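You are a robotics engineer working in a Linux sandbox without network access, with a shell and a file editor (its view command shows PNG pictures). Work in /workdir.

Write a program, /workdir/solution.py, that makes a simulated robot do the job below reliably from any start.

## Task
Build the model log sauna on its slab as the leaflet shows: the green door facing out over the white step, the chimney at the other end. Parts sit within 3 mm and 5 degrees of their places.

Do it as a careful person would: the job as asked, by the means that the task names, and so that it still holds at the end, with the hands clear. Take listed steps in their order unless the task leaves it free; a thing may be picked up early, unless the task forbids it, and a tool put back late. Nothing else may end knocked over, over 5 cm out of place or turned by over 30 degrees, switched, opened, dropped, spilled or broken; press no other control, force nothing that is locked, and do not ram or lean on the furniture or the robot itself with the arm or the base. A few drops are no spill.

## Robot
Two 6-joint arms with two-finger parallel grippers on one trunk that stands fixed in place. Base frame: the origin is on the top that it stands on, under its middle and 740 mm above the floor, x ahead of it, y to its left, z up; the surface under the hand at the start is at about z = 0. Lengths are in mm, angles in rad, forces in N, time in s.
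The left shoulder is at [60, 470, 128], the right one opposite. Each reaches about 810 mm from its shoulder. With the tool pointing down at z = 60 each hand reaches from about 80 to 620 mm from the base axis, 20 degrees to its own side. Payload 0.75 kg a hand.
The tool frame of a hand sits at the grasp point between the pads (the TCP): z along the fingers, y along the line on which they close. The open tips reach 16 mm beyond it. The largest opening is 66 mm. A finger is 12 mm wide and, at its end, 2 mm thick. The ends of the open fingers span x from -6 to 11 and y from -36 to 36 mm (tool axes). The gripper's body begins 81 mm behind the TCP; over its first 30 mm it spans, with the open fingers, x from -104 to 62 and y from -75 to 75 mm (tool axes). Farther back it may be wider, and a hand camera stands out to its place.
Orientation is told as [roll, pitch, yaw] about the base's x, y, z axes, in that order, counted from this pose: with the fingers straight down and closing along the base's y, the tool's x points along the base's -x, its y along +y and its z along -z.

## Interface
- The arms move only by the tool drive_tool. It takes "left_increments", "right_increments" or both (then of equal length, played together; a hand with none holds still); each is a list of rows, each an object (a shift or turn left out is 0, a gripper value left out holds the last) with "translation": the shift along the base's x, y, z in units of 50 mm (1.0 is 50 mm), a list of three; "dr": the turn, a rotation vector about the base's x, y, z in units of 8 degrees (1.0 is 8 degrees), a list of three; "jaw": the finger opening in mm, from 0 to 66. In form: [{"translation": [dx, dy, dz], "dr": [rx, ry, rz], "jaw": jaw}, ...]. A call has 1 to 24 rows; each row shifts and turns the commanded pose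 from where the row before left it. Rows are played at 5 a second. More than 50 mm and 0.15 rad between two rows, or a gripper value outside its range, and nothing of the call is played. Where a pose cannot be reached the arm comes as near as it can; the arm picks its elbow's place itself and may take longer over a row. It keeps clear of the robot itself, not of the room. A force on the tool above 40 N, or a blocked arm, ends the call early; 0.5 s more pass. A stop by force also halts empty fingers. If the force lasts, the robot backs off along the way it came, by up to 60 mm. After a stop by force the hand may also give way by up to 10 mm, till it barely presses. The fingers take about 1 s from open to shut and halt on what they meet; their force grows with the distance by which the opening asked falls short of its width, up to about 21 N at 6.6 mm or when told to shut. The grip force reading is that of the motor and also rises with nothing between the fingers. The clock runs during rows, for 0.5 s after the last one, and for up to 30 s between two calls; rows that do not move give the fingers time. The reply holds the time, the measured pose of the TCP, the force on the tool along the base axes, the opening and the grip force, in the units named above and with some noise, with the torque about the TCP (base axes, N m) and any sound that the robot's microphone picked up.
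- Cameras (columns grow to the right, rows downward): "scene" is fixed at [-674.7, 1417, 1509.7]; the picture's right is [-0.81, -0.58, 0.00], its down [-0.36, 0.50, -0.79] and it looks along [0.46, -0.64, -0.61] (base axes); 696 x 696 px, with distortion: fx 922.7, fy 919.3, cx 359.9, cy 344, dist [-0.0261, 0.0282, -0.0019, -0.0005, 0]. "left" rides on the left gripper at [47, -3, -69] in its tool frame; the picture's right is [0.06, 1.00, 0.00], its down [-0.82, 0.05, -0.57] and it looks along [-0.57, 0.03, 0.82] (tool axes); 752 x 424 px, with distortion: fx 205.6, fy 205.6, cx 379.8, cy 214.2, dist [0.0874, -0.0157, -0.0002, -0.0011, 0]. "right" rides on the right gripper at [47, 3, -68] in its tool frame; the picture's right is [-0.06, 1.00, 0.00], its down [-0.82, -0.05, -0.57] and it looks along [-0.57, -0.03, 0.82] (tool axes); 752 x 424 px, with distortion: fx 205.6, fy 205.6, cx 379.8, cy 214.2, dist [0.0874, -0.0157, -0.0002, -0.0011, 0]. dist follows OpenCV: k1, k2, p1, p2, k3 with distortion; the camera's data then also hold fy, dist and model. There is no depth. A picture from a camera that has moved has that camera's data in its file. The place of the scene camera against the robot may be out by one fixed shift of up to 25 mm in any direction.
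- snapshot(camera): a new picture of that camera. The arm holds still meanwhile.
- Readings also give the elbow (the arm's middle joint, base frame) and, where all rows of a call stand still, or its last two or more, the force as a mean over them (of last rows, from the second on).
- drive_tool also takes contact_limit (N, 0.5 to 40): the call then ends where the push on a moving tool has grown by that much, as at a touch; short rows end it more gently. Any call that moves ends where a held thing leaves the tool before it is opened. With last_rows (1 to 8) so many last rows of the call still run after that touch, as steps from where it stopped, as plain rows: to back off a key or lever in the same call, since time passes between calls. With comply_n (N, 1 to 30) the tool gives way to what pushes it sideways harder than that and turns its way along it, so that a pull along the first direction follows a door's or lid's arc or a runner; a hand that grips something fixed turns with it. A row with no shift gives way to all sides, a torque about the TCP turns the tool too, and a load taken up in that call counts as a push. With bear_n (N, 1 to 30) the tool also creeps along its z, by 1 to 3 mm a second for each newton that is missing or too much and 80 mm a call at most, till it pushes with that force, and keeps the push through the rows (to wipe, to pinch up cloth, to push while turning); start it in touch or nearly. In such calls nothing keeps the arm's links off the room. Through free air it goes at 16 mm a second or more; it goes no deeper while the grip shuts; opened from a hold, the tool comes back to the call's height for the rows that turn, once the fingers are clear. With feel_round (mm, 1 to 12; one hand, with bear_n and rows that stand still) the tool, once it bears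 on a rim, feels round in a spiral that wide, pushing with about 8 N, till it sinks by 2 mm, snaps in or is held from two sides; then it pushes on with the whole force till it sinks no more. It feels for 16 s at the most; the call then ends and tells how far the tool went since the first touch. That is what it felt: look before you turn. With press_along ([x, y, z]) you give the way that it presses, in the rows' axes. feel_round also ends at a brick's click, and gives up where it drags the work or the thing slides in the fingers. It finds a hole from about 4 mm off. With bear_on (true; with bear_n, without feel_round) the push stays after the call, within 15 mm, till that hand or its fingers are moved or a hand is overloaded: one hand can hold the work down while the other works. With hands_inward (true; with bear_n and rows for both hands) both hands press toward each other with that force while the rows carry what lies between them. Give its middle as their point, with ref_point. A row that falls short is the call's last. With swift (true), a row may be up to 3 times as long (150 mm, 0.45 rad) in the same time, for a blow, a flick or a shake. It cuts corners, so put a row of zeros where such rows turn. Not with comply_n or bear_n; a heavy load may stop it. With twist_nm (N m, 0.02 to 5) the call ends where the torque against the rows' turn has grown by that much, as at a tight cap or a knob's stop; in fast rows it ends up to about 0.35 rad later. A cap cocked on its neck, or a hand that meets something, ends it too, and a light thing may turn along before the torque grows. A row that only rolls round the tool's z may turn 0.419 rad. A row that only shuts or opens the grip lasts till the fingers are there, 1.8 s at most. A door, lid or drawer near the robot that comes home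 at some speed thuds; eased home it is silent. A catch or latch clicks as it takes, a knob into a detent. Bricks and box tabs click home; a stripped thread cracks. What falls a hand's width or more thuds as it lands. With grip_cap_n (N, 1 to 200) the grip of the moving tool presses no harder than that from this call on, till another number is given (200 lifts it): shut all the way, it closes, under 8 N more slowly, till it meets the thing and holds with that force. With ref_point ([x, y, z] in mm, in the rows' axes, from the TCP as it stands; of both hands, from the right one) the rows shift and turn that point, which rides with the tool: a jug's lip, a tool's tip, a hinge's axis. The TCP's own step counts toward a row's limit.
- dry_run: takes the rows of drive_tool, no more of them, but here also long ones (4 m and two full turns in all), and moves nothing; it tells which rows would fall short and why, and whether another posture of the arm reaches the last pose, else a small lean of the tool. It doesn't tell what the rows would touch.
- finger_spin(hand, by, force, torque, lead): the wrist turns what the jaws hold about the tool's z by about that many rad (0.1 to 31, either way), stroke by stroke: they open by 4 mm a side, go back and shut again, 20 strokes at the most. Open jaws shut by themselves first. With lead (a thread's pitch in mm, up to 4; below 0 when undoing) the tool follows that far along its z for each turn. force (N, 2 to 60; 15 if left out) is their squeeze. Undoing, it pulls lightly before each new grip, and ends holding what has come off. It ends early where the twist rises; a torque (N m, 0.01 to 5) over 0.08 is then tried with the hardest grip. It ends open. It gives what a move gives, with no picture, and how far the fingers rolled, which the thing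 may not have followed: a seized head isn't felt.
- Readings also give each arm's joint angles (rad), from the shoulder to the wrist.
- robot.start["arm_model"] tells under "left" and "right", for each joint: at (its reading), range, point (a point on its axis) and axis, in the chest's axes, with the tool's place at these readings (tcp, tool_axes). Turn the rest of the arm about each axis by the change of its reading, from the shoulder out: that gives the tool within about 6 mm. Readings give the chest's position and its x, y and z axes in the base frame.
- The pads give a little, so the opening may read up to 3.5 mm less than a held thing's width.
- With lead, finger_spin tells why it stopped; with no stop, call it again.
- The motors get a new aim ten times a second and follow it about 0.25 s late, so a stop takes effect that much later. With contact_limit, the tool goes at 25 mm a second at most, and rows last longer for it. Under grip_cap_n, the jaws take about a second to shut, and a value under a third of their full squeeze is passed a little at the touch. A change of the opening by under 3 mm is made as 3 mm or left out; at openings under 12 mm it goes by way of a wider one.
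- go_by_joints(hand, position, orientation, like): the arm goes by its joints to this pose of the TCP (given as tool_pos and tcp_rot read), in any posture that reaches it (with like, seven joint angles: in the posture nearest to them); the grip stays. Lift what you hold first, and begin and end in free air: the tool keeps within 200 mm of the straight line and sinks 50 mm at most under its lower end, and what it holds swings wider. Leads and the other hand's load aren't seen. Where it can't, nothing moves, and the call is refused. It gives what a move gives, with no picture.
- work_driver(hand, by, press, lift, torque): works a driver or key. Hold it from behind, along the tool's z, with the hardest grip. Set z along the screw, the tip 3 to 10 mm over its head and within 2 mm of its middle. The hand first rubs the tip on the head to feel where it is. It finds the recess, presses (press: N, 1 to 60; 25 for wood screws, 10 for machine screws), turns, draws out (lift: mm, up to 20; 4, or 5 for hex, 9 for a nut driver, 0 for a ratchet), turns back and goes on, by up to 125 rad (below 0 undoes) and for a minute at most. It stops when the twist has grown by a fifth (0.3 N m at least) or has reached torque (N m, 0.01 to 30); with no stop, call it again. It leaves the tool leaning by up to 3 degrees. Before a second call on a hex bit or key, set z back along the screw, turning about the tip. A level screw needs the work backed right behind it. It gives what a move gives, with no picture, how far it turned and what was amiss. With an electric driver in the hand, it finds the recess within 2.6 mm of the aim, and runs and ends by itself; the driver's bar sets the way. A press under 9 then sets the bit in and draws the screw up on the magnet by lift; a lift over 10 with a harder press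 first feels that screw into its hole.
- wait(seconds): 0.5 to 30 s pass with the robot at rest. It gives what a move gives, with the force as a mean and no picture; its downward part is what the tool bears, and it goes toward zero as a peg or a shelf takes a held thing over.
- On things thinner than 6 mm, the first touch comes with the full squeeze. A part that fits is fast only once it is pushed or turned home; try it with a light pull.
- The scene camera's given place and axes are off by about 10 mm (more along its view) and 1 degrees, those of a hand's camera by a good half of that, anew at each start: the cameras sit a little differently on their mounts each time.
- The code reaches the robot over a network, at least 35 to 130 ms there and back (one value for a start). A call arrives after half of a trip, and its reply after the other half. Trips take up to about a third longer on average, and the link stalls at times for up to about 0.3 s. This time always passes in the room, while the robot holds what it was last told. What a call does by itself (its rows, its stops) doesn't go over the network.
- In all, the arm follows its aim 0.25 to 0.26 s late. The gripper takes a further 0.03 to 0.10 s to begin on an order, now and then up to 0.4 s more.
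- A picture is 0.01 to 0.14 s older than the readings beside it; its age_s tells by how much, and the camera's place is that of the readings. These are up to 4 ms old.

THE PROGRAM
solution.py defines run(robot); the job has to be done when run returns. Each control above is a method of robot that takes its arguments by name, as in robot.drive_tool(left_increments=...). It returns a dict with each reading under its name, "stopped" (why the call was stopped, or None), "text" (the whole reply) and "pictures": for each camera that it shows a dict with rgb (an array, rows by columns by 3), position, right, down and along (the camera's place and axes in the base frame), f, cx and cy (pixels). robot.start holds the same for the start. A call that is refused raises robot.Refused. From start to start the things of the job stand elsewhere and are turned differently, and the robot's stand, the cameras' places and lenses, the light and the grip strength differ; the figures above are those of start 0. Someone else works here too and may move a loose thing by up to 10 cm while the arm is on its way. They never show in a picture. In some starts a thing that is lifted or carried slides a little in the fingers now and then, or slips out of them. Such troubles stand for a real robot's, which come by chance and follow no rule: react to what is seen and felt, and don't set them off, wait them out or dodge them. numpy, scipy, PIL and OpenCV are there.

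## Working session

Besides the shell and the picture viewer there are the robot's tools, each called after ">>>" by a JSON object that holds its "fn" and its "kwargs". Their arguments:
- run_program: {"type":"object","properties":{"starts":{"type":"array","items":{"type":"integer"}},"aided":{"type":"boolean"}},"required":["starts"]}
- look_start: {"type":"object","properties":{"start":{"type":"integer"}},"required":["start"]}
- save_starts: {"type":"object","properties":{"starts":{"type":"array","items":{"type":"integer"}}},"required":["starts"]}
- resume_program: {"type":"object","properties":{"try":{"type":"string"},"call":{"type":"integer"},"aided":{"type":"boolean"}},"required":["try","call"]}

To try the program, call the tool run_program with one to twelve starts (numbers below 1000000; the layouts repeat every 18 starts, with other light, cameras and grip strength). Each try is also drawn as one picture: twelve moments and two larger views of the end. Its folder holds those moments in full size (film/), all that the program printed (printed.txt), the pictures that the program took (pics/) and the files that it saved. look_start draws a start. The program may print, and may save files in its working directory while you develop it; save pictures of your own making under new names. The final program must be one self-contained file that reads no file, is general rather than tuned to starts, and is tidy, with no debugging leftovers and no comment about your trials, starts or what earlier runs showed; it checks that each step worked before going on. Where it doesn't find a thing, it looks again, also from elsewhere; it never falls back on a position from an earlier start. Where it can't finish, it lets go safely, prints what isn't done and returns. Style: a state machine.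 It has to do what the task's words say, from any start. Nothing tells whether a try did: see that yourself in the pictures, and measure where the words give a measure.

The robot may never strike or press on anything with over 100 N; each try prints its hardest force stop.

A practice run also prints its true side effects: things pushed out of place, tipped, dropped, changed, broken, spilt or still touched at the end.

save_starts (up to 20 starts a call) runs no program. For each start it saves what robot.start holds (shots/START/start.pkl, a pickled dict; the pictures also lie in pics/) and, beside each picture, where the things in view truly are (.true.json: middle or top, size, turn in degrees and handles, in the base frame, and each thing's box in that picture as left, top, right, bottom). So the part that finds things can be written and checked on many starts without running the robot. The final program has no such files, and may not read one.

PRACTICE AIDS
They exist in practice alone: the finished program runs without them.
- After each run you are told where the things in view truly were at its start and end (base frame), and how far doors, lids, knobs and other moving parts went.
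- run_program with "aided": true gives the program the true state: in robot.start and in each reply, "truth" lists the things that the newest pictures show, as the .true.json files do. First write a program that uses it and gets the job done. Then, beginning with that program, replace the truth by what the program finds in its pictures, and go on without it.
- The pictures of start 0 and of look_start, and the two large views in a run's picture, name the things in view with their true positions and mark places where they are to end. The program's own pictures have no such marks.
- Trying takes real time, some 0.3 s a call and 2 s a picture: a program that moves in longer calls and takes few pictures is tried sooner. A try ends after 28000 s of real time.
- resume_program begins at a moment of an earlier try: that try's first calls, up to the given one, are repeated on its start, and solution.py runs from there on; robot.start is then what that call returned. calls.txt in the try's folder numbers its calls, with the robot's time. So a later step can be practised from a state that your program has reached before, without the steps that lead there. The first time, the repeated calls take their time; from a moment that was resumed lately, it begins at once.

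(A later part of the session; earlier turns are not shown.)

>>> {"fn": "run_program", "kwargs": {"starts": [220,222,232,233,234,235,236,237,238,239,240,241]}}

```text
start 220: the program ran to its end; ended at 1071 s after 569 calls; force stops 0; side effects: none; picture: runs/024_start220/film.png
truly, at the start (base frame, mm): slate slab middle [346.0, -16.0, 15.0], turned -89.0 degrees; long log middle [356.0, 128.0, 12.0], turned -164.0 degrees; long log middle [330.0, -146.0, 12.0], turned 2.0 degrees; door log middle [237.0, 399.0, 12.0], turned -26.0 degrees; short log middle [173.0, -333.0, 12.0], turned -51.0 degrees; long log middle [376.0, 213.0, 12.0], turned -1.0 degrees; long log middle [214.0, -199.0, 12.0], turned 0.0 degrees; door log middle [376.0, 375.0, 12.0], turned -84.0 degrees; short log middle [318.0, -416.0, 12.0], turned 61.0 degrees; long log middle [286.0, 257.0, 12.0], turned 0.0 degrees; long log middle [348.0, -254.0, 12.0], turned -2.0 degrees; gable middle [447.0, 386.0, 28.0], turned -106.0 degrees; gable middle [406.0, -396.0, 28.0], turned 94.0 degrees; ridge beam middle [605.0, 351.0, 9.0], turned 69.0 degrees; model roof middle [581.0, -388.0, 34.0], turned 175.0 degrees; model chimney middle [493.0, 135.0, 23.0], turned 114.0 degrees
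truly, at the end (base frame, mm): slate slab middle [346.0, -16.0, 15.0], turned -89.0 degrees; long log middle [353.0, 40.0, 30.0], turned -179.0 degrees; long log middle [355.0, -70.0, 30.0], turned 1.0 degrees; door log middle [283.0, -15.0, 66.0], turned -89.0 degrees; long log middle [353.0, 41.0, 54.0], turned 1.0 degrees; long log middle [355.0, -69.0, 78.0], turned 1.0 degrees; door log middle [283.0, -16.0, 42.0], turned -89.0 degrees; long log middle [355.0, -69.0, 54.0], turned 1.0 degrees; gable middle [285.0, -15.0, 106.0], turned 91.0 degrees; model roof middle [354.0, -13.0, 124.0], turned -89.0 degrees; model chimney middle [404.0, -13.0, 167.0], turned 91.0 degrees
The sauna is built.
real 2600 cpu 355 sim 1071 calls 569 pics 120 search@70 search@212 set_aside@262 set_aside@265 STOP@493 recover@493 search@495

start 222: the program ran to its end; ended at 844 s after 490 calls; force stops 0; side effects: none; picture: runs/024_start222/film.png
truly, at the start (base frame, mm): slate slab middle [267.0, -1.0, 15.0], turned -1.0 degrees; long log middle [233.0, 155.0, 12.0], turned -5.0 degrees; long log middle [335.0, -150.0, 12.0], turned 0.0 degrees; door log middle [260.0, 415.0, 12.0], turned -100.0 degrees; short log middle [237.0, -437.0, 12.0], turned 69.0 degrees; long log middle [357.0, 218.0, 12.0], turned 178.0 degrees; long log middle [341.0, -215.0, 12.0], turned 2.0 degrees; door log middle [332.0, 400.0, 12.0], turned -80.0 degrees; short log middle [348.0, -432.0, 12.0], turned 78.0 degrees; long log middle [315.0, 262.0, 12.0], turned -5.0 degrees; long log middle [258.0, -285.0, 12.0], turned 10.0 degrees; gable middle [98.0, 291.0, 28.0], turned 47.0 degrees; gable middle [479.0, -443.0, 28.0], turned 180.0 degrees; ridge beam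 middle [466.0, 397.0, 9.0], turned -62.0 degrees; model roof middle [577.0, -286.0, 34.0], turned -90.0 degrees; model chimney middle [405.0, 110.0, 23.0], turned 174.0 degrees
truly, at the end (base frame, mm): slate slab middle [267.0, -1.0, 15.0], turned -1.0 degrees; long log middle [322.0, 7.0, 30.0], turned 89.0 degrees; long log middle [213.0, 9.0, 30.0], turned 89.0 degrees; door log middle [267.0, -64.0, 66.0], turned -1.0 degrees; short log middle [269.0, 78.0, 66.0], turned 179.0 degrees; long log middle [213.0, 8.0, 78.0], turned 89.0 degrees; long log middle [213.0, 9.0, 54.0], turned 89.0 degrees; door log middle [267.0, -63.0, 42.0], turned -1.0 degrees; short log middle [269.0, 78.0, 42.0], turned 179.0 degrees; long log middle [323.0, 7.0, 54.0], turned -91.0 degrees; long log middle [323.0, 7.0, 78.0], turned -91.0 degrees; gable middle [270.0, 78.0, 106.0], turned -1.0 degrees; gable middle [268.0, -63.0, 106.0], turned 179.0 degrees; model roof middle [269.0, 6.0, 124.0], turned -1.0 degrees; model chimney middle [270.0, 56.0, 167.0], turned 179.0 degrees
The sauna is built.
real 2204 cpu 249 sim 844 calls 490 pics 99

start 232: the program ran to its end; ended at 869 s after 498 calls; force stops 0; side effects: none; picture: runs/024_start232/film.png
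truly, at the start (base frame, mm): slate slab middle [220.0, -51.0, 15.0], turned -107.0 degrees; long log middle [250.0, 101.0, 12.0], turned 3.0 degrees; long log middle [277.0, -199.0, 12.0], turned -1.0 degrees; door log middle [154.0, 333.0, 12.0], turned 77.0 degrees; short log middle [226.0, -537.0, 12.0], turned -101.0 degrees; long log middle [277.0, 166.0, 12.0], turned 0.0 degrees; long log middle [260.0, -254.0, 12.0], turned 6.0 degrees; door log middle [244.0, 352.0, 12.0], turned -91.0 degrees; short log middle [341.0, -466.0, 12.0], turned -67.0 degrees; long log middle [269.0, 215.0, 12.0], turned -2.0 degrees; long log middle [282.0, -303.0, 12.0], turned 3.0 degrees; gable middle [376.0, 372.0, 28.0], turned -91.0 degrees; gable middle [521.0, -518.0, 28.0], turned -129.0 degrees; ridge beam middle [540.0, 359.0, 9.0], turned 28.0 degrees; model roof middle [513.0, -330.0, 34.0], turned -86.0 degrees; model chimney middle [409.0, 115.0, 23.0], turned 148.0 degrees
truly, at the end (base frame, mm): slate slab middle [220.0, -51.0, 15.0], turned -107.0 degrees; long log middle [244.0, 0.0, 30.0], turned -17.0 degrees; long log middle [212.0, -105.0, 30.0], turned -17.0 degrees; door log middle [161.0, -31.0, 66.0], turned -107.0 degrees; short log middle [296.0, -73.0, 66.0], turned -107.0 degrees; long log middle [245.0, 0.0, 54.0], turned -17.0 degrees; long log middle [212.0, -105.0, 54.0], turned -17.0 degrees; door log middle [160.0, -32.0, 42.0], turned -107.0 degrees; short log middle [295.0, -73.0, 42.0], turned 73.0 degrees; long log middle [212.0, -105.0, 78.0], turned -17.0 degrees; gable middle [295.0, -73.0, 106.0], turned -107.0 degrees; model roof middle [228.0, -53.0, 124.0], turned -107.0 degrees; model chimney middle [275.0, -67.0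, 167.0], turned 163.0 degrees; pail stave middle [285.0, 811.0, 66.0], turned -90.0 degrees; pail stave middle [285.0, 857.0, 66.0], turned -90.0 degrees
The sauna is built.
real 2174 cpu 237 sim 869 calls 498 pics 101

start 233: the program ran to its end; ended at 906 s after 508 calls; force stops 0; side effects: none; picture: runs/024_start233/film.png
truly, at the start (base frame, mm): slate slab middle [250.0, 15.0, 15.0], turned 83.0 degrees; long log middle [271.0, 166.0, 12.0], turned -4.0 degrees; long log middle [237.0, -139.0, 12.0], turned 0.0 degrees; door log middle [165.0, 336.0, 12.0], turned 83.0 degrees; short log middle [227.0, -369.0, 12.0], turned 137.0 degrees; long log middle [317.0, 211.0, 12.0], turned 2.0 degrees; long log middle [248.0, -201.0, 12.0], turned 2.0 degrees; door log middle [250.0, 360.0, 12.0], turned -110.0 degrees; short log middle [341.0, -404.0, 12.0], turned -78.0 degrees; long log middle [353.0, 254.0, 12.0], turned 0.0 degrees; long log middle [340.0, -252.0, 12.0], turned 1.0 degrees; gable middle [537.0, 397.0, 28.0], turned 11.0 degrees; gable middle [409.0, -420.0, 28.0], turned 84.0 degrees; ridge beam middle [522.0, 182.0, 9.0], turned 84.0 degrees; model roof middle [622.0, -329.0, 34.0], turned -113.0 degrees; model chimney middle [439.0, 93.0, 23.0], turned 37.0 degrees
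truly, at the end (base frame, mm): slate slab middle [250.0, 15.0, 15.0], turned 83.0 degrees; long log middle [248.0, 70.0, 30.0], turned -7.0 degrees; long log middle [235.0, -39.0, 30.0], turned -7.0 degrees; door log middle [312.0, 6.0, 66.0], turned 83.0 degrees; short log middle [172.0, 23.0, 66.0], turned 83.0 degrees; long log middle [248.0, 69.0, 78.0], turned -7.0 degrees; long log middle [235.0, -39.0, 54.0], turned -7.0 degrees; door log middle [312.0, 7.0, 42.0], turned 83.0 degrees; short log middle [172.0, 24.0, 42.0], turned -97.0 degrees; long log middle [249.0, 70.0, 54.0], turned -7.0 degrees; long log middle [235.0, -40.0, 78.0], turned -7.0 degrees; gable middle [171.0, 22.0, 106.0], turned -97.0 degrees; gable middle [311.0, 6.0, 106.0], turned 83.0 degrees; model roof middle [242.0, 14.0, 124.0], turned 83.0 degrees; model chimney middle [192.0, 20.0, 167.0], turned -7.0 degrees; pail stave middle [335.0, 861.0, 66.0], turned -90.0 degrees
The sauna is built.
real 2334 cpu 271 sim 906 calls 508 pics 111

start 234: the program ran to its end; ended at 1057 s after 625 calls; force stops 0; side effects: none; picture: runs/024_start234/film.png
truly, at the start (base frame, mm): slate slab middle [308.0, 8.0, 15.0], turned -90.0 degrees; long log middle [339.0, 133.0, 12.0], turned 1.0 degrees; long log middle [375.0, -120.0, 12.0], turned 6.0 degrees; door log middle [249.0, 363.0, 12.0], turned 6.0 degrees; short log middle [235.0, -362.0, 12.0], turned 37.0 degrees; long log middle [249.0, 196.0, 12.0], turned 12.0 degrees; long log middle [300.0, -189.0, 12.0], turned -8.0 degrees; door log middle [359.0, 375.0, 12.0], turned -90.0 degrees; short log middle [364.0, -402.0, 12.0], turned -81.0 degrees; long log middle [310.0, 261.0, 12.0], turned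 0.0 degrees; long log middle [275.0, -250.0, 12.0], turned 5.0 degrees; gable middle [416.0, 371.0, 28.0], turned -103.0 degrees; gable middle [539.0, -430.0, 28.0], turned 158.0 degrees; ridge beam middle [470.0, 241.0, 9.0], turned -92.0 degrees; model roof middle [592.0, -254.0, 34.0], turned -93.0 degrees; model chimney middle [478.0, 63.0, 23.0], turned 79.0 degrees
truly, at the end (base frame, mm): slate slab middle [308.0, 8.0, 15.0], turned -90.0 degrees; long log middle [317.0, 63.0, 30.0], turned 0.0 degrees; long log middle [316.0, -47.0, 30.0], turned 0.0 degrees; door log middle [246.0, 9.0, 42.0], turned -90.0 degrees; short log middle [388.0, 9.0, 66.0], turned -90.0 degrees; long log middle [318.0, 64.0, 54.0], turned 0.0 degrees; long log middle [317.0, -46.0, 54.0], turned 0.0 degrees; door log middle [247.0, 10.0, 66.0], turned -90.0 degrees; short log middle [387.0, 9.0, 42.0], turned -90.0 degrees; long log middle [318.0, -46.0, 78.0], turned 0.0 degrees; gable middle [388.0, 9.0, 106.0], turned -90.0 degrees; gable middle [249.0, 9.0, 106.0], turned -90.0 degrees; model roof middle [318.0, 9.0, 124.0], turned -90.0 degrees; model chimney middle [369.0, 9.0, 167.0], turned 90.0 degrees
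The sauna is built.
real 2741 cpu 360 sim 1056 calls 625 pics 123 search@557

start 235: the program ran to its end; ended at 1476 s after 693 calls; force stops 0; side effects: none; picture: runs/024_start235/film.png
truly, at the start (base frame, mm): slate slab middle [266.0, -2.0, 15.0], turned -109.0 degrees; long log middle [325.0, 162.0, 12.0], turned 3.0 degrees; long log middle [307.0, -160.0, 12.0], turned 1.0 degrees; door log middle [219.0, 357.0, 12.0], turned -9.0 degrees; short log middle [149.0, -279.0, 12.0], turned -105.0 degrees; long log middle [326.0, 211.0, 12.0], turned -5.0 degrees; long log middle [369.0, -206.0, 12.0], turned 5.0 degrees; door log middle [386.0, 404.0, 12.0], turned -105.0 degrees; short log middle [329.0, -440.0, 12.0], turned 88.0 degrees; long log middle [311.0, 263.0, 12.0], turned 4.0 degrees; long log middle [302.0, -276.0, 12.0], turned 6.0 degrees; gable middle [555.0, 439.0, 28.0], turned 62.0 degrees; gable middle [478.0, -473.0, 28.0], turned -10.0 degrees; ridge beam middle [526.0, 168.0, 9.0], turned 87.0 degrees; model roof middle [619.0, -279.0, 34.0], turned -9.0 degrees; model chimney middle [465.0, 154.0, 23.0], turned -31.0 degrees
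truly, at the end (base frame, mm): slate slab middle [266.0, -2.0, 15.0], turned -109.0 degrees; long log middle [292.0, 47.0, 30.0], turned -19.0 degrees; long log middle [256.0, -57.0, 30.0], turned -19.0 degrees; door log middle [206.0, 19.0, 66.0], turned -110.0 degrees; short log middle [340.0, -28.0, 42.0], turned -109.0 degrees; long log middle [292.0, 46.0, 54.0], turned -20.0 degrees; long log middle [255.0, -57.0, 54.0], turned -19.0 degrees; door log middle [207.0, 18.0, 42.0], turned -109.0 degrees; short log middle [339.0, -29.0, 66.0], turned 70.0 degrees; long log middle [292.0, 46.0, 78.0], turned -20.0 degrees; long log middle [255.0, -58.0, 78.0], turned -20.0 degrees; gable middle [207.0, 17.0, 106.0], turned 70.0 degrees; gable middle [339.0, -30.0, 106.0], turned 70.0 degrees; model roof middle [274.0, -6.0, 124.0], turned -110.0 degrees; model chimney middle [320.0, -24.0, 167.0], turned -20.0 degrees; pail stave middle [335.0, 861.0, 66.0], turned -90.0 degrees
The sauna is built.
real 3576 cpu 742 sim 1476 calls 693 pics 159 search@500 search@512 recover@538 rummage@562 inspect@627 rummage@627 inspect@691 WALLCAP

start 236: the program ran to its end; ended at 1075 s after 562 calls; force stops 0; side effects: none; picture: runs/024_start236/film.png
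truly, at the start (base frame, mm): slate slab middle [315.0, -8.0, 15.0], turned -81.0 degrees; long log middle [298.0, 158.0, 12.0], turned 1.0 degrees; long log middle [261.0, -154.0, 12.0], turned -5.0 degrees; door log middle [221.0, 402.0, 12.0], turned 62.0 degrees; short log middle [220.0, -421.0, 12.0], turned 99.0 degrees; long log middle [335.0, 202.0, 12.0], turned 0.0 degrees; long log middle [322.0, -212.0, 12.0], turned 4.0 degrees; door log middle [322.0, 362.0, 12.0], turned -99.0 degrees; short log middle [367.0, -447.0, 12.0], turned -91.0 degrees; long log middle [317.0, 251.0, 12.0], turned -3.0 degrees; long log middle [318.0, -276.0, 12.0], turned -4.0 degrees; gable middle [410.0, 375.0, 28.0], turned -85.0 degrees; gable middle [415.0, -402.0, 28.0], turned -84.0 degrees; ridge beam middle [621.0, 318.0, 9.0], turned 150.0 degrees; model roof middle [593.0, -360.0, 34.0], turned 35.0 degrees; model chimney middle [495.0, 62.0, 23.0], turned -178.0 degrees
truly, at the end (base frame, mm): slate slab middle [315.0, -8.0, 15.0], turned -81.0 degrees; long log middle [315.0, 48.0, 30.0], turned 9.0 degrees; long log middle [332.0, -61.0, 30.0], turned 9.0 degrees; door log middle [253.0, -17.0, 66.0], turned -81.0 degrees; short log middle [393.0, 5.0, 66.0], turned 99.0 degrees; long log middle [315.0, 48.0, 54.0], turned 9.0 degrees; long log middle [332.0, -60.0, 54.0], turned 9.0 degrees; door log middle [253.0, -18.0, 42.0], turned -81.0 degrees; short log middle [392.0, 5.0, 42.0], turned -81.0 degrees; long log middle [333.0, -60.0, 78.0], turned 9.0 degrees; gable middle [255.0, -17.0, 106.0], turned -81.0 degrees; model roof middle [325.0, -6.0, 124.0], turned -81.0 degrees; model chimney middle [375.0, 2.0, 167.0], turned -170.0 degrees
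The sauna is built.
real 2608 cpu 309 sim 1075 calls 562 pics 119 search@97

start 237: the program ran to its end; ended at 1023 s after 574 calls; force stops 0; side effects: none; picture: runs/024_start237/film.png
truly, at the start (base frame, mm): slate slab middle [308.0, -30.0, 15.0], turned -88.0 degrees; long log middle [256.0, 130.0, 12.0], turned -12.0 degrees; long log middle [263.0, -154.0, 12.0], turned 2.0 degrees; door log middle [159.0, 342.0, 12.0], turned -3.0 degrees; short log middle [248.0, -380.0, 12.0], turned 113.0 degrees; long log middle [373.0, 206.0, 12.0], turned 7.0 degrees; long log middle [322.0, -206.0, 12.0], turned -4.0 degrees; door log middle [299.0, 388.0, 12.0], turned -95.0 degrees; short log middle [359.0, -460.0, 12.0], turned 90.0 degrees; long log middle [360.0, 263.0, 12.0], turned 1.0 degrees; long log middle [347.0, -253.0, 12.0], turned -3.0 degrees; gable middle [418.0, 380.0, 28.0], turned -85.0 degrees; gable middle [420.0, -370.0, 28.0], turned -88.0 degrees; ridge beam middle [511.0, 241.0, 9.0], turned 102.0 degrees; model roof middle [590.0, -302.0, 34.0], turned -71.0 degrees; model chimney middle [504.0, 82.0, 23.0], turned -152.0 degrees
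truly, at the end (base frame, mm): slate slab middle [308.0, -29.0, 15.0], turned -88.0 degrees; long log middle [313.0, 25.0, 30.0], turned 2.0 degrees; long log middle [318.0, -85.0, 30.0], turned 2.0 degrees; door log middle [245.0, -32.0, 66.0], turned -87.0 degrees; short log middle [386.0, -26.0, 66.0], turned 93.0 degrees; long log middle [313.0, 26.0, 54.0], turned 3.0 degrees; long log middle [318.0, -84.0, 54.0], turned 3.0 degrees; door log middle [245.0, -33.0, 42.0], turned -88.0 degrees; short log middle [386.0, -27.0, 42.0], turned 92.0 degrees; long log middle [319.0, -84.0, 78.0], turned 3.0 degrees; gable middle [246.0, -32.0, 106.0], turned -87.0 degrees; model roof middle [315.0, -29.0, 124.0], turned -87.0 degrees; model chimney middle [365.0, -27.0, 167.0], turned -177.0 degrees
The sauna is built.
real 2518 cpu 278 sim 1023 calls 574 pics 115

start 238: the program ran to its end; ended at 1480 s after 712 calls; force stops 0; side effects: none; picture: runs/024_start238/film.png
truly, at the start (base frame, mm): slate slab middle [346.0, -16.0, 15.0], turned -89.0 degrees; long log middle [356.0, 128.0, 12.0], turned -164.0 degrees; long log middle [330.0, -146.0, 12.0], turned 2.0 degrees; door log middle [237.0, 399.0, 12.0], turned -26.0 degrees; short log middle [173.0, -333.0, 12.0], turned -51.0 degrees; long log middle [376.0, 213.0, 12.0], turned -1.0 degrees; long log middle [214.0, -199.0, 12.0], turned 0.0 degrees; door log middle [376.0, 375.0, 12.0], turned -84.0 degrees; short log middle [318.0, -416.0, 12.0], turned 61.0 degrees; long log middle [286.0, 257.0, 12.0], turned 0.0 degrees; long log middle [348.0, -254.0, 12.0], turned -2.0 degrees; gable middle [447.0, 386.0, 28.0], turned -106.0 degrees; gable middle [406.0,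 -396.0, 28.0], turned 94.0 degrees; ridge beam middle [605.0, 351.0, 9.0], turned 69.0 degrees; model roof middle [581.0, -388.0, 34.0], turned 175.0 degrees; model chimney middle [493.0, 135.0, 23.0], turned 114.0 degrees
truly, at the end (base frame, mm): slate slab middle [346.0, -16.0, 15.0], turned -89.0 degrees; long log middle [354.0, 40.0, 30.0], turned -179.0 degrees; long log middle [355.0, -70.0, 30.0], turned 1.0 degrees; door log middle [284.0, -16.0, 66.0], turned -89.0 degrees; short log middle [425.0, -14.0, 66.0], turned 91.0 degrees; long log middle [354.0, 40.0, 54.0], turned 1.0 degrees; long log middle [355.0, -70.0, 78.0], turned 0.0 degrees; door log middle [284.0, -16.0, 42.0], turned -89.0 degrees; short log middle [425.0, -14.0, 42.0], turned 91.0 degrees; long log middle [354.0, 40.0, 78.0], turned 0.0 degrees; long log middle [355.0, -70.0, 54.0], turned 1.0 degrees; gable middle [425.0, -15.0, 106.0], turned -90.0 degrees; gable middle [284.0, -15.0, 106.0], turned 91.0 degrees; ridge beam middle [354.0, -15.0, 126.0], turned 0.0 degrees; model roof middle [368.0, -15.0, 129.0], turned -89.0 degrees; model chimney middle [410.0, -14.0, 180.0], turned 90.0 degrees
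Not placed: chimney
real 3580 cpu 736 sim 1480 calls 712 pics 158 search@164 set_aside@277 search@585 rummage@627 inspect@693 inspect@709 WALLCAP

start 239: the program ran to its end; ended at 1628 s after 616 calls; force stops 0; side effects: none; picture: runs/024_start239/film.png
truly, at the start (base frame, mm): slate slab middle [340.0, -22.0, 15.0], turned -94.0 degrees; long log middle [308.0, 117.0, 12.0], turned -8.0 degrees; long log middle [305.0, -162.0, 12.0], turned -3.0 degrees; door log middle [286.0, 400.0, 12.0], turned 91.0 degrees; short log middle [196.0, -290.0, 12.0], turned -178.0 degrees; long log middle [268.0, 192.0, 12.0], turned 171.0 degrees; long log middle [171.0, -208.0, 12.0], turned -180.0 degrees; door log middle [336.0, 420.0, 12.0], turned -83.0 degrees; short log middle [321.0, -360.0, 12.0], turned -87.0 degrees; long log middle [338.0, 250.0, 12.0], turned 1.0 degrees; long log middle [316.0, -249.0, 12.0], turned 1.0 degrees; gable middle [437.0, 451.0, 28.0], turned -102.0 degrees; gable middle [414.0, -379.0, 28.0], turned -81.0 degrees; ridge beam middle [500.0, 393.0, 9.0], turned -97.0 degrees; model roof middle [594.0, -351.0, 34.0], turned -117.0 degrees; model chimney middle [479.0, 107.0, 23.0], turned 107.0 degrees
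truly, at the end (base frame, mm): slate slab middle [340.0, -22.0, 15.0], turned -94.0 degrees; long log middle [351.0, 33.0, 30.0], turned -4.0 degrees; long log middle [344.0, -76.0, 30.0], turned -4.0 degrees; door log middle [419.0, -25.0, 66.0], turned 86.0 degrees; short log middle [418.0, -26.0, 42.0], turned 86.0 degrees; long log middle [352.0, 34.0, 54.0], turned 176.0 degrees; long log middle [171.0, -208.0, 12.0], turned -180.0 degrees; door log middle [277.0, -17.0, 42.0], turned -94.0 degrees; short log middle [321.0, -360.0, 12.0], turned -87.0 degrees; long log middle [338.0, 250.0, 12.0], turned 1.0 degrees; long log middle [345.0, -76.0, 54.0], turned -3.0 degrees; gable middle [437.0, 451.0, 28.0], turned -102.0 degrees; gable middle [414.0, -379.0, 28.0], turned -81.0 degrees; ridge beam middle [500.0, 393.0, 9.0], turned -97.0 degrees; model roof middle [594.0, -351.0, 34.0], turned -117.0 degrees; model chimney middle [479.0, 107.0, 23.0], turned 107.0 degrees
Not placed: door, long, long, gable, gable, beam, roof, chimney
real 3619 cpu 808 sim 1628 calls 616 pics 160 rummage@66 inspect@132 inspect@144 inspect@160 inspect@174 recover@175 search@180 search@196 search@310 rummage@443 inspect@506 inspect@518 inspect@534 inspect@548 rummage@548 inspect@614 WALLCAP

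start 240: the program ran to its end; ended at 990 s after 566 calls; force stops 0; side effects: none; picture: runs/024_start240/film.png
truly, at the start (base frame, mm): slate slab middle [267.0, 0.0, 15.0], turned -1.0 degrees; long log middle [233.0, 155.0, 12.0], turned -5.0 degrees; long log middle [335.0, -150.0, 12.0], turned 0.0 degrees; door log middle [259.0, 415.0, 12.0], turned -100.0 degrees; short log middle [237.0, -437.0, 12.0], turned 69.0 degrees; long log middle [357.0, 218.0, 12.0], turned 178.0 degrees; long log middle [341.0, -215.0, 12.0], turned 2.0 degrees; door log middle [332.0, 400.0, 12.0], turned -80.0 degrees; short log middle [348.0, -432.0, 12.0], turned 78.0 degrees; long log middle [315.0, 262.0, 12.0], turned -5.0 degrees; long log middle [258.0, -285.0, 12.0], turned 10.0 degrees; gable middle [98.0, 291.0, 28.0], turned 47.0 degrees; gable middle [480.0, -442.0, 28.0], turned 180.0 degrees; ridge beam middle [466.0, 397.0, 9.0], turned -62.0 degrees; model roof middle [577.0, -286.0, 34.0], turned -90.0 degrees; model chimney middle [405.0, 110.0, 23.0], turned 174.0 degrees
truly, at the end (base frame, mm): slate slab middle [267.0, 0.0, 15.0], turned -1.0 degrees; long log middle [212.0, 8.0, 30.0], turned -91.0 degrees; long log middle [213.0, 10.0, 78.0], turned 89.0 degrees; door log middle [267.0, -63.0, 66.0], turned -1.0 degrees; short log middle [269.0, 79.0, 66.0], turned 179.0 degrees; long log middle [213.0, 9.0, 54.0], turned 89.0 degrees; long log middle [323.0, 8.0, 78.0], turned -91.0 degrees; door log middle [267.0, -63.0, 42.0], turned -1.0 degrees; short log middle [269.0, 78.0, 42.0], turned 179.0 degrees; long log middle [322.0, 7.0, 30.0], turned -91.0 degrees; long log middle [323.0, 8.0, 54.0], turned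 -91.0 degrees; gable middle [268.0, 79.0, 106.0], turned -1.0 degrees; gable middle [267.0, -61.0, 106.0], turned 179.0 degrees; model roof middle [267.0, 9.0, 124.0], turned -1.0 degrees; model chimney middle [268.0, 59.0, 167.0], turned 179.0 degrees
The sauna is built.
real 2515 cpu 296 sim 990 calls 566 pics 119 search@69

start 241: the program ran to its end; ended at 1180 s after 686 calls; force stops 0; side effects: none; picture: runs/024_start241/film.png
truly, at the start (base frame, mm): slate slab middle [345.0, -4.0, 15.0], turned -85.0 degrees; long log middle [304.0, 135.0, 12.0], turned -8.0 degrees; long log middle [313.0, -139.0, 12.0], turned 7.0 degrees; door log middle [230.0, 348.0, 12.0], turned 133.0 degrees; short log middle [247.0, -340.0, 12.0], turned 0.0 degrees; long log middle [284.0, 208.0, 12.0], turned 2.0 degrees; long log middle [304.0, -213.0, 12.0], turned 1.0 degrees; door log middle [360.0, 470.0, 12.0], turned -98.0 degrees; short log middle [359.0, -375.0, 12.0], turned -93.0 degrees; long log middle [335.0, 254.0, 12.0], turned 0.0 degrees; long log middle [287.0, -260.0, 12.0], turned -5.0 degrees; gable middle [439.0, 388.0, 28.0], turned -95.0 degrees; gable middle [452.0, -395.0, 28.0], turned -82.0 degrees; ridge beam middle [497.0, 270.0, 9.0], turned 81.0 degrees; model roof middle [616.0, -355.0, 34.0], turned -15.0 degrees; model chimney middle [471.0, 139.0, 23.0], turned -119.0 degrees
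truly, at the end (base frame, mm): slate slab middle [345.0, -5.0, 15.0], turned -86.0 degrees; long log middle [350.0, 50.0, 30.0], turned 4.0 degrees; long log middle [358.0, -60.0, 30.0], turned 4.0 degrees; door log middle [283.0, -10.0, 66.0], turned -86.0 degrees; long log middle [351.0, 50.0, 54.0], turned 4.0 degrees; long log middle [358.0, -60.0, 54.0], turned 4.0 degrees; door log middle [283.0, -11.0, 42.0], turned -86.0 degrees; short log middle [424.0, 0.0, 42.0], turned -86.0 degrees; long log middle [359.0, -61.0, 78.0], turned 4.0 degrees; gable middle [285.0, -11.0, 106.0], turned -86.0 degrees; model roof middle [356.0, -6.0, 124.0], turned -86.0 degrees; model chimney middle [406.0, -3.0, 167.0], turned -86.0 degrees
The sauna is built.
real 2992 cpu 375 sim 1180 calls 686 pics 144 search@207 follow_house@315 search@371
```

```bash
cd /workdir; dev/L 024_start238 480 720 190 | head -120
```

```text
[ 485  850.5]   load True in hand [-0.3 -0.1  3.3  0.4 -1.3  0.2] to seat [-0.3 -0.1 14.5 -1.3  1.8  0.1] w 12.7
[ 499  863.0]   load True in hand [-0.2 -0.2  3.3  0.3 -1.4  0.1] to seat [-0.6  2.  13.7 -0.2 -1.2  0.2] w 12.7
[ 508  870.9]   load True in hand [-0.2 -0.1  3.2  0.3 -1.4  0. ] to seat [ 0.4 -0.2 14.3 -0.2 -1.3 -0.3] w 12.7
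[ 508  870.9] SEAT
[ 510  874.6] RELEASE
[ 511  875.8]   jaws 32 31.7
[ 512  877.1] VERIFY
[ 514  878.2]   seated True [-0.   0.5  1.1  0.8  0.2 -0.5]
[ 514  878.2] CHOOSE
[ 514  878.2] JOB ro13 right cost 2.2 lean 15 at [ 0.  0. 62.] from [ 581.5 -387.5   -0.2] to goal [ 0.   8.  89.6]
[ 514  878.2] APPROACH
[ 518  891.6] GRIP
[ 523  897.3]   jaws 0 11.3
[ 523  897.3] LIFT
[ 526  899.8]   load True in hand [ 0.3  0.2 -1.2  0.4 -0.1  0.4] to seat  w 11.3
[ 526  899.8] CARRY
[ 528  908.2] ALIGN
[ 530  909.2]   load True in hand [ 0.4  0.1 -1.2  0.4 -0.1  0.3] to seat [ 1.  -5.8 47.1 -1.6 -2.3 -0.4] w 11.3
[ 537  916.3]   load True in hand [ 0.4  0.1 -1.2  0.3 -0.1  0.2] to seat [-1.1 -0.4 13.3  0.9  1.8 -0. ] w 11.3
[ 540  920.0]   load True in hand [ 0.4  0.1 -1.2  0.3 -0.1  0.2] to seat [-0.5 -0.4 13.2  1.   1.6  0.1] w 11.3
[ 540  920.0] SEAT
[ 542  924.1] RELEASE
[ 543  925.7]   jaws 30 29.3
[ 544  927.0] VERIFY
[ 553  947.2]   LOCATE ro13 2 True (array([351.6, -15.8,  90. ]), 'z axis', array([-0., -0., 10.]))
[ 553  947.2]   seated True [ 0.4 -0.3  0.1  0.   0.1 -0.5]
[ 553  947.2] CHOOSE
[ 553  947.2] JOB ch14 left cost 2.0 lean 30 at [ 0.  0. 25.] from [490.1 135.2   0.8] to goal [  0.   58.  144.2]
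[ 553  947.2] APPROACH
[ 557  971.5] GRIP
[ 560  976.7]   jaws 0 19.0
[ 560  976.7] LIFT
[ 563  979.1]   load True in hand [-1.3 -0.   0.5  0.2 -0.3 -0.2] to seat  w 19.0
[ 563  979.1] CARRY
[ 564  984.3] ALIGN
[ 566  985.4]   load True in hand [-1.2 -0.   0.5  0.3 -0.2 -0.3] to seat [-2.6  4.  49.1 -0.1  2.   1.1] w 19.0
[ 572  991.8]   load True in hand [-1.3 -0.   0.7  0.3 -0.  -0.3] to seat [-0.3 -0.1 17.   1.3 -0.4 -0.2] w 19.0
[ 572  991.8] SEAT
[ 574  996.5] RELEASE
[ 575 1002.2]   jaws 38 23.0
[ 576 1003.6] VERIFY
[ 585 1022.3]   LOCATE ch14 2 False 
[ 585 1022.3]   FORGET ch14 [401.6 -15.3 144.6]
[ 585 1022.3] CHOOSE
[ 585 1022.3] SEARCH
[ 597 1057.4]   LOCATE ch14 26 False 
[ 614 1128.8]   LOCATE ch14 20 False 
[ 627 1183.8]   LOCATE ch14 26 False 
[ 627 1183.8] RUMMAGE
[ 639 1245.0] NOTE left hand out of reach, approached as far as the arm can: row 4 (row 4: joint 5 at its end (1 is at the shoulder); short by 6.0 mm and 0.122 rad)
[ 672 1321.5] NOTE right hand out of reach, approached as far as the arm can: row 1 (row 1: joint 5 at its end (1 is at the shoulder); short by 5.0 mm and 0.017 rad)
[ 693 1365.7]   LOCATE ch14 2 False 
[ 693 1365.7] INSPECT
[ 709 1435.9]   LOCATE ch14 26 False 
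[ 709 1435.9] INSPECT
[ 709 1435.9] FINISH
[ 712 1479.5] END lo0 [-0.3  0.2  0.1] [352.8 -70.6  54.4]
[ 712 1479.5] END lo1 [-0.3  0.2  0.1] [352.7 -70.6  30.4]
[ 712 1479.5] END lo2 [-0.2  0.2  0.2] [350.9  39.3  30.4]
[ 712 1479.5] END lo3 [-0.8  0.7 -0. ] [353.2 -70.1  78.3]
[ 712 1479.5] END lo4 [-0.7 -0.2  0. ] [350.6  39.8  78.3]
[ 712 1479.5] END lo5 [-0.5  0.3  0.1] [351.   39.6  54.3]
[ 712 1479.5] END do6 [-0.7  0.1  0.1] [281.8 -16.3  66.4]
[ 712 1479.5] END do7 [-0.   0.4  0.1] [282.1 -17.   42.4]
[ 712 1479.5] END sh8 [-0.1  0.1  0.1] [421.7 -14.6  42.4]
[ 712 1479.5] END sh9 [-0.6 -0.   0.1] [421.6 -14.1  66.4]
[ 712 1479.5] END ga10 [-0.7  0.2 -0.1] [421.8 -14.1  78.5]
[ 712 1479.5] END ga11 [-0.1  0.1 -0. ] [281.8 -16.9  78.6]
[ 712 1479.5] END be12 [-0.6  0.3  0.1] [351.9 -15.2 126.4]
[ 712 1479.5] END ro13 [-0.1 -0.   0.1] [351.6 -15.7  90. ]
```

```bash
cd /workdir && grep -v "  fit\|glide\|settle\|lower\|  go " runs/024_start239/log.txt | awk -F'[][ ]+' '$2<=200' | cut -c1-180 | head -150
```

```text
[   0    0.0] SURVEY
[  66  131.0]     sl (array([337.9, -21.1,  -0. ]), array([ -0. ,   0. , -93.9]))
[  66  131.0]     le (array([565.1, 126. ,   0.1]), array([-0.2, -0.3, -0.1]))
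[  66  131.0]     lo0 (array([337.6, 249.9,  11.2]), array([-0. ,  0.1,  0.3]))
[  66  131.0]     lo1 (array([267.2, 193.1,  11.2]), array([-0. ,  0.1, -9.7]))
[  66  131.0]     lo2 (array([307.3, 117.8,  11.5]), array([-0. ,  0. , -8.1]))
[  66  131.0]     lo3 (array([ 167.8, -206.6,   11.7]), array([ 0. , -0.1, -0.1]))
[  66  131.0]     lo4 (array([ 302. , -161.9,   11.8]), array([-0. ,  0. , -3.3]))
[  66  131.0]     lo5 (array([ 312.2, -248.4,   11.9]), array([-0., -0.,  1.]))
[  66  131.0]     do6 (array([338.2, 420.4,  11.6]), array([ -0. ,  -0.1, -83.7]))
[  66  131.0]     do7 MISSING
[  66  131.0]     sh8 (array([282.8, 401. ,  11.8]), array([  0.,  -0., -87.]))
[  66  131.0]     sh9 (array([ 191.6, -288.9,   11.6]), array([ 0. , -0.1,  2.2]))
[  66  131.0]     ga10 (array([437.9, 451.4,  -0.7]), array([-0.1,  0.1, 78.1]))
[  66  131.0]     ga11 (array([ 409.5, -379.1,   -0.1]), array([  0. ,  -0.1, -81.1]))
[  66  131.0]     be12 (array([500.8, 392.1,   8.5]), array([-0. ,  0. , 82.8]))
[  66  131.0]     ro13 (array([ 589.7, -352.6,    0.6]), array([   0.1,   -0. , -117.1]))
[  66  131.0]     ch14 (array([477.8, 106.6,   0.6]), array([  0.1,  -0.1, -74.1]))
[  66  131.0]     [ 0.9  0.  -0.  -1.6 -1.2  0.7] [-2.6  1.3  0.6]
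[  66  131.0]     [-1.6 -0.3  0.   3.8  2.9 -0.9] [ 3.9 -1.5  0.7]
[  66  131.0] RUMMAGE
[ 132  303.5]   FORGET be12 [500.6 392.4   8.3]
[ 132  303.5]   LOCATE do7 0 False 
[ 132  303.5]     sl (array([337.9, -21.1,   0. ]), array([ -0. ,   0. , -93.9]))
[ 132  303.5]     le (array([565.1, 126. ,   0.1]), array([-0.2, -0.3, -0.1]))
[ 132  303.5]     lo0 (array([337.6, 250.5,  12. ]), array([0.1, 0.1, 0.3]))
[ 132  303.5]     lo1 (array([267.2, 193.6,  11.3]), array([-0.1,  0. , -9.5]))
[ 132  303.5]     lo2 (array([307.1, 117.8,  11.7]), array([-0. , -0. , -8.1]))
[ 132  303.5]     lo3 (array([ 167.7, -206.5,   11.6]), array([ 0. , -0. , -0.2]))
[ 132  303.5]     lo4 (array([ 302.4, -161.5,   11.7]), array([-0. ,  0. , -3.4]))
[ 132  303.5]     lo5 (array([ 312.2, -248.8,   12.2]), array([-0.1, -0.1,  1. ]))
[ 132  303.5]     do6 (array([338.5, 420.3,  11.2]), array([ -0.1,  -0.1, -83.7]))
[ 132  303.5]     do7 MISSING
[ 132  303.5]     sh8 (array([284.7, 400.9,  12.2]), array([  0.1,   0.1, -88.1]))
[ 132  303.5]     sh9 (array([ 191.4, -289.1,   11.7]), array([ 0. , -0.1,  1.8]))
[ 132  303.5]     ga10 (array([438.6, 450.9,  -1.5]), array([-0.2,  0.1, 78. ]))
[ 132  303.5]     ga11 (array([ 410. , -378.5,    0.3]), array([ -0. ,  -0.1, -81. ]))
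[ 132  303.5]     be12 (array([500.6, 392.1,   8.7]), array([-0. ,  0. , 82.8]))
[ 132  303.5]     ro13 (array([ 589.3, -352.5,    0.6]), array([   0.1,   -0. , -117.1]))
[ 132  303.5]     ch14 (array([478.8, 107.5,   0.3]), array([  0. ,  -0. , -73.9]))
[ 132  303.5]     [ 0.9  0.   0.  -1.6 -1.2  0.7] [-2.6  1.3  0.6]
[ 132  303.5]     [-1.6 -0.3 -0.1  3.8  3.  -0.9] [ 3.8 -1.5  0.6]
[ 132  303.5] INSPECT
[ 144  350.9]   LOCATE do7 10 False 
[ 144  350.9]     sl (array([338. , -21.1,   0. ]), array([ -0. ,   0. , -93.9]))
[ 144  350.9]     le (array([565.1, 126. ,   0.1]), array([-0.2, -0.3, -0.1]))
[ 144  350.9]     lo0 (array([337.7, 250.5,  12. ]), array([0.1, 0.1, 0.3]))
[ 144  350.9]     lo1 (array([267.2, 193.6,  11.3]), array([-0.1,  0. , -9.5]))
[ 144  350.9]     lo2 (array([307.1, 117.8,  11.7]), array([-0. , -0. , -8.1]))
[ 144  350.9]     lo3 (array([ 167.7, -206.5,   11.6]), array([ 0. , -0. , -0.2]))
[ 144  350.9]     lo4 (array([ 302.4, -161.5,   11.7]), array([-0. ,  0. , -3.4]))
[ 144  350.9]     lo5 (array([ 312. , -248.7,   11.9]), array([-0.1, -0. ,  0.9]))
[ 144  350.9]     do6 (array([338.6, 420.3,  11.2]), array([ -0.1,  -0.1, -83.7]))
[ 144  350.9]     do7 MISSING
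[ 144  350.9]     sh8 (array([284.7, 400.9,  12.2]), array([  0.1,   0.1, -88.1]))
[ 144  350.9]     sh9 (array([ 191.5, -289.5,   11.6]), array([ 0. , -0.1,  1.8]))
[ 144  350.9]     ga10 (array([438.6, 450.9,  -1.5]), array([-0.2,  0.1, 78. ]))
[ 144  350.9]     ga11 (array([ 409.2, -379.2,   -0. ]), array([ -0. ,  -0.1, -81.1]))
[ 144  350.9]     be12 (array([500.6, 392.1,   8.7]), array([-0. ,  0. , 82.8]))
[ 144  350.9]     ro13 (array([ 589.3, -352.5,    0.6]), array([   0.1,   -0. , -117.1]))
[ 144  350.9]     ch14 (array([478.8, 107.5,   0.3]), array([  0. ,  -0. , -73.9]))
[ 144  350.9]     [ 0.9  0.   0.  -1.6 -1.2  0.7] [-2.6  1.3  0.6]
[ 144  350.9]     [-1.6 -0.3 -0.1  3.7  3.  -0.9] [ 3.8 -1.5  0.6]
[ 144  350.9] INSPECT
[ 160  423.7]   LOCATE do7 30 False 
[ 160  423.7]     sl (array([338. , -21.1,   0. ]), array([ -0. ,   0. , -93.9]))
[ 160  423.7]     le (array([565.1, 126. ,   0.1]), array([-0.2, -0.3, -0.1]))
[ 160  423.7]     lo0 (array([337.7, 250.5,  12. ]), array([0.1, 0.1, 0.3]))
[ 160  423.7]     lo1 (array([267.2, 193.6,  11.3]), array([-0.1,  0. , -9.5]))
[ 160  423.7]     lo2 (array([307.1, 117.8,  11.7]), array([-0. , -0. , -8.1]))
[ 160  423.7]     lo3 (array([ 167.7, -206.5,   11.6]), array([ 0. , -0. , -0.2]))
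[ 160  423.7]     lo4 (array([ 302.4, -161.5,   11.7]), array([-0. ,  0. , -3.4]))
[ 160  423.7]     lo5 (array([ 312. , -248.7,   11.9]), array([-0.1, -0. ,  0.9]))
[ 160  423.7]     do6 (array([338.6, 420.3,  11.2]), array([ -0.1,  -0.1, -83.7]))
[ 160  423.7]     do7 MISSING
[ 160  423.7]     sh8 (array([284.7, 400.9,  12.2]), array([  0.1,   0.1, -88.1]))
[ 160  423.7]     sh9 (array([ 191.5, -289.5,   11.6]), array([ 0. , -0.1,  1.8]))
[ 160  423.7]     ga10 (array([438.6, 450.9,  -1.5]), array([-0.2,  0.1, 78. ]))
[ 160  423.7]     ga11 (array([ 409.2, -379.2,   -0. ]), array([ -0. ,  -0.1, -81.1]))
[ 160  423.7]     be12 (array([500.6, 392.1,   8.7]), array([-0. ,  0. , 82.8]))
[ 160  423.7]     ro13 (array([ 589.3, -352.5,    0.6]), array([   0.1,   -0. , -117.1]))
[ 160  423.7]     ch14 (array([478.8, 107.5,   0.3]), array([  0. ,  -0. , -73.9]))
[ 160  423.7]     [ 0.9  0.   0.  -1.6 -1.2  0.7] [-2.6  1.3  0.6]
[ 160  423.7]     [-1.6 -0.3 -0.1  3.7  3.  -0.9] [ 3.8 -1.5  0.6]
[ 160  423.7] INSPECT
[ 174  483.4]   LOCATE do7 0 False 
[ 174  483.4]     sl (array([337.9, -21.1,   0.1]), array([ -0. ,   0. , -93.9]))
[ 174  483.4]     le (array([565.1, 126. ,   0.1]), array([-0.2, -0.3, -0.1]))
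[ 174  483.4]     lo0 (array([337.7, 250.5,  12. ]), array([0.1, 0. , 0.3]))
[ 174  483.4]     lo1 (array([267.2, 193.6,  11.3]), array([-0.1,  0. , -9.5]))
[ 174  483.4]     lo2 (array([307.9, 113.8,  11.7]), array([-0. , -0. , -8.8]))
[ 174  483.4]     lo3 (array([ 167.7, -206.5,   11.7]), array([-0. , -0. , -0.2]))
[ 174  483.4]     lo4 (array([ 302.2, -162.1,   11.9]), array([-0. ,  0. , -3.2]))
[ 174  483.4]     lo5 (array([ 313. , -248.9,   12.3]), array([-0.2,  0. ,  1.1]))
[ 174  483.4]     do6 (array([338.6, 420.4,  11.2]), array([ -0.1,  -0.1, -83.7]))
[ 174  483.4]     do7 MISSING
[ 174  483.4]     sh8 (array([284.8, 400.9,  12.2]), array([  0.1,   0.1, -88.1]))
[ 174  483.4]     sh9 (array([ 191.5, -289.5,   11.8]), array([ 0. , -0.1,  1.8]))
[ 174  483.4]     ga10 (array([438.6, 451. ,  -1.4]), array([-0.2,  0.1, 78. ]))
[ 174  483.4]     ga11 (array([ 409.2, -379.3,    0.2]), array([ -0. ,  -0.1, -81.1]))
[ 174  483.4]     be12 (array([500.7, 392.1,   8.7]), array([-0. ,  0. , 82.8]))
[ 174  483.4]     ro13 (array([ 589.2, -352.6,    0.7]), array([   0.1,   -0.1, -117.1]))
[ 174  483.4]     ch14 (array([478.1, 106.8,   0. ]), array([ -0. ,  -0.1, -73.9]))
[ 174  483.4]     [ 0.9  0.   0.  -1.6 -1.2  0.7] [-2.6  1.3  0.6]
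[ 174  483.4]     [-1.6 -0.3 -0.2  3.7  3.1 -0.9] [ 3.8 -1.6  0.4]
[ 174  483.4] INSPECT
[ 174  483.4]     sl (array([337.9, -21.1,   0.1]), array([ -0. ,   0. , -93.9]))
[ 174  483.4]     le (array([565.1, 126. ,   0.1]), array([-0.2, -0.3, -0.1]))
[ 174  483.4]     lo0 (array([337.7, 250.5,  12. ]), array([0.1, 0. , 0.3]))
[ 174  483.4]     lo1 (array([267.2, 193.6,  11.3]), array([-0.1,  0. , -9.5]))
[ 174  483.4]     lo2 (array([307.9, 113.8,  11.7]), array([-0. , -0. , -8.8]))
[ 174  483.4]     lo3 (array([ 167.7, -206.5,   11.7]), array([-0. , -0. , -0.2]))
[ 174  483.4]     lo4 (array([ 302.2, -162.1,   11.9]), array([-0. ,  0. , -3.2]))
[ 174  483.4]     lo5 (array([ 313. , -248.9,   12.3]), array([-0.2,  0. ,  1.1]))
[ 174  483.4]     do6 (array([338.6, 420.4,  11.2]), array([ -0.1,  -0.1, -83.7]))
[ 174  483.4]     do7 MISSING
[ 174  483.4]     sh8 (array([284.8, 400.9,  12.2]), array([  0.1,   0.1, -88.1]))
[ 174  483.4]     sh9 (array([ 191.5, -289.5,   11.8]), array([ 0. , -0.1,  1.8]))
[ 174  483.4]     ga10 (array([438.6, 451. ,  -1.4]), array([-0.2,  0.1, 78. ]))
[ 174  483.4]     ga11 (array([ 409.2, -379.3,    0.2]), array([ -0. ,  -0.1, -81.1]))
[ 174  483.4]     be12 (array([500.7, 392.1,   8.7]), array([-0. ,  0. , 82.8]))
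[ 174  483.4]     ro13 (array([ 589.2, -352.6,    0.7]), array([   0.1,   -0.1, -117.1]))
[ 174  483.4]     ch14 (array([478.1, 106.8,   0. ]), array([ -0. ,  -0.1, -73.9]))
[ 174  483.4]     [ 0.9  0.   0.  -1.6 -1.2  0.7] [-2.6  1.3  0.6]
[ 174  483.4]     [-1.6 -0.3 -0.2  3.7  3.1 -0.9] [ 3.8 -1.6  0.4]
[ 174  483.4] CHOOSE
[ 174  483.4] JOB lo4 right cost 0.3 lean 0 at [0.  0.  0.5] from [ 302.2 -162.1   11.9] to goal [55.  8. 30.]
[ 174  483.4] APPROACH
[ 175  509.5] NOTE right hand out of reach, approached as far as the arm can: row 1 (row 1: the arm is stretched; short by 3.0 mm and 0.017 rad)
[ 175  509.5] RECOVER
[ 177  512.3] CHOOSE
[ 177  512.3] JOB lo4 right cost 0.3 lean 0 at [0.  0.  0.5] from [ 302.2 -162.1   11.9] to goal [55.  8. 30.]
[ 177  512.3] APPROACH
[ 180  520.6]   FORGET lo5 [ 313.  -249.    12.3]
[ 180  520.6] SEARCH
[ 193  553.8]   FORGET lo4 [ 301.6 -162.8   12.9]
[ 193  553.8]   LOCATE lo4 10 True (array([ 312.3, -248.4,   11.7]), 'z axis', array([ 0., -0., 10.]))
[ 193  553.8]   LOCATE lo5 10 True (array([ 302.1, -161.8,   11.7]), 'z axis', array([-0.,  0., 10.]))
[ 193  553.8]   LOCATE do7 20 False 
[ 193  553.8]     sl (array([337.9, -21.1,  -0.1]), array([ -0. ,   0.1, -93.9]))
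[ 193  553.8]     le (array([565.1, 126. ,   0.1]), array([-0.2, -0.3, -0.1]))
[ 193  553.8]     lo0 (array([337.6, 250.5,  11.9]), array([0.1, 0.1, 0.3]))
[ 193  553.8]     lo1 (array([267.2, 193.6,  11.2]), array([-0.1,  0.1, -9.5]))
[ 193  553.8]     lo2 (array([307.9, 113.8,  11.5]), array([-0. , -0. , -8.8]))
[ 193  553.8]     lo3 (array([ 167.6, -206.5,   11.6]), array([ 0. , -0. , -0.2]))
[ 193  553.8]     lo4 (array([ 312.3, -248.4,   11.7]), array([0., 0., 1.]))
[ 193  553.8]     lo5 (array([ 302.1, -161.8,   11.7]), array([-0. , -0. , -3.2]))
[ 193  553.8]     do6 (array([338.6, 420.3,  11.2]), array([ -0.1,  -0.1, -83.7]))
[ 193  553.8]     do7 MISSING
[ 193  553.8]     sh8 (array([284.8, 400.9,  12.2]), array([  0.1,   0.1, -88.1]))
```

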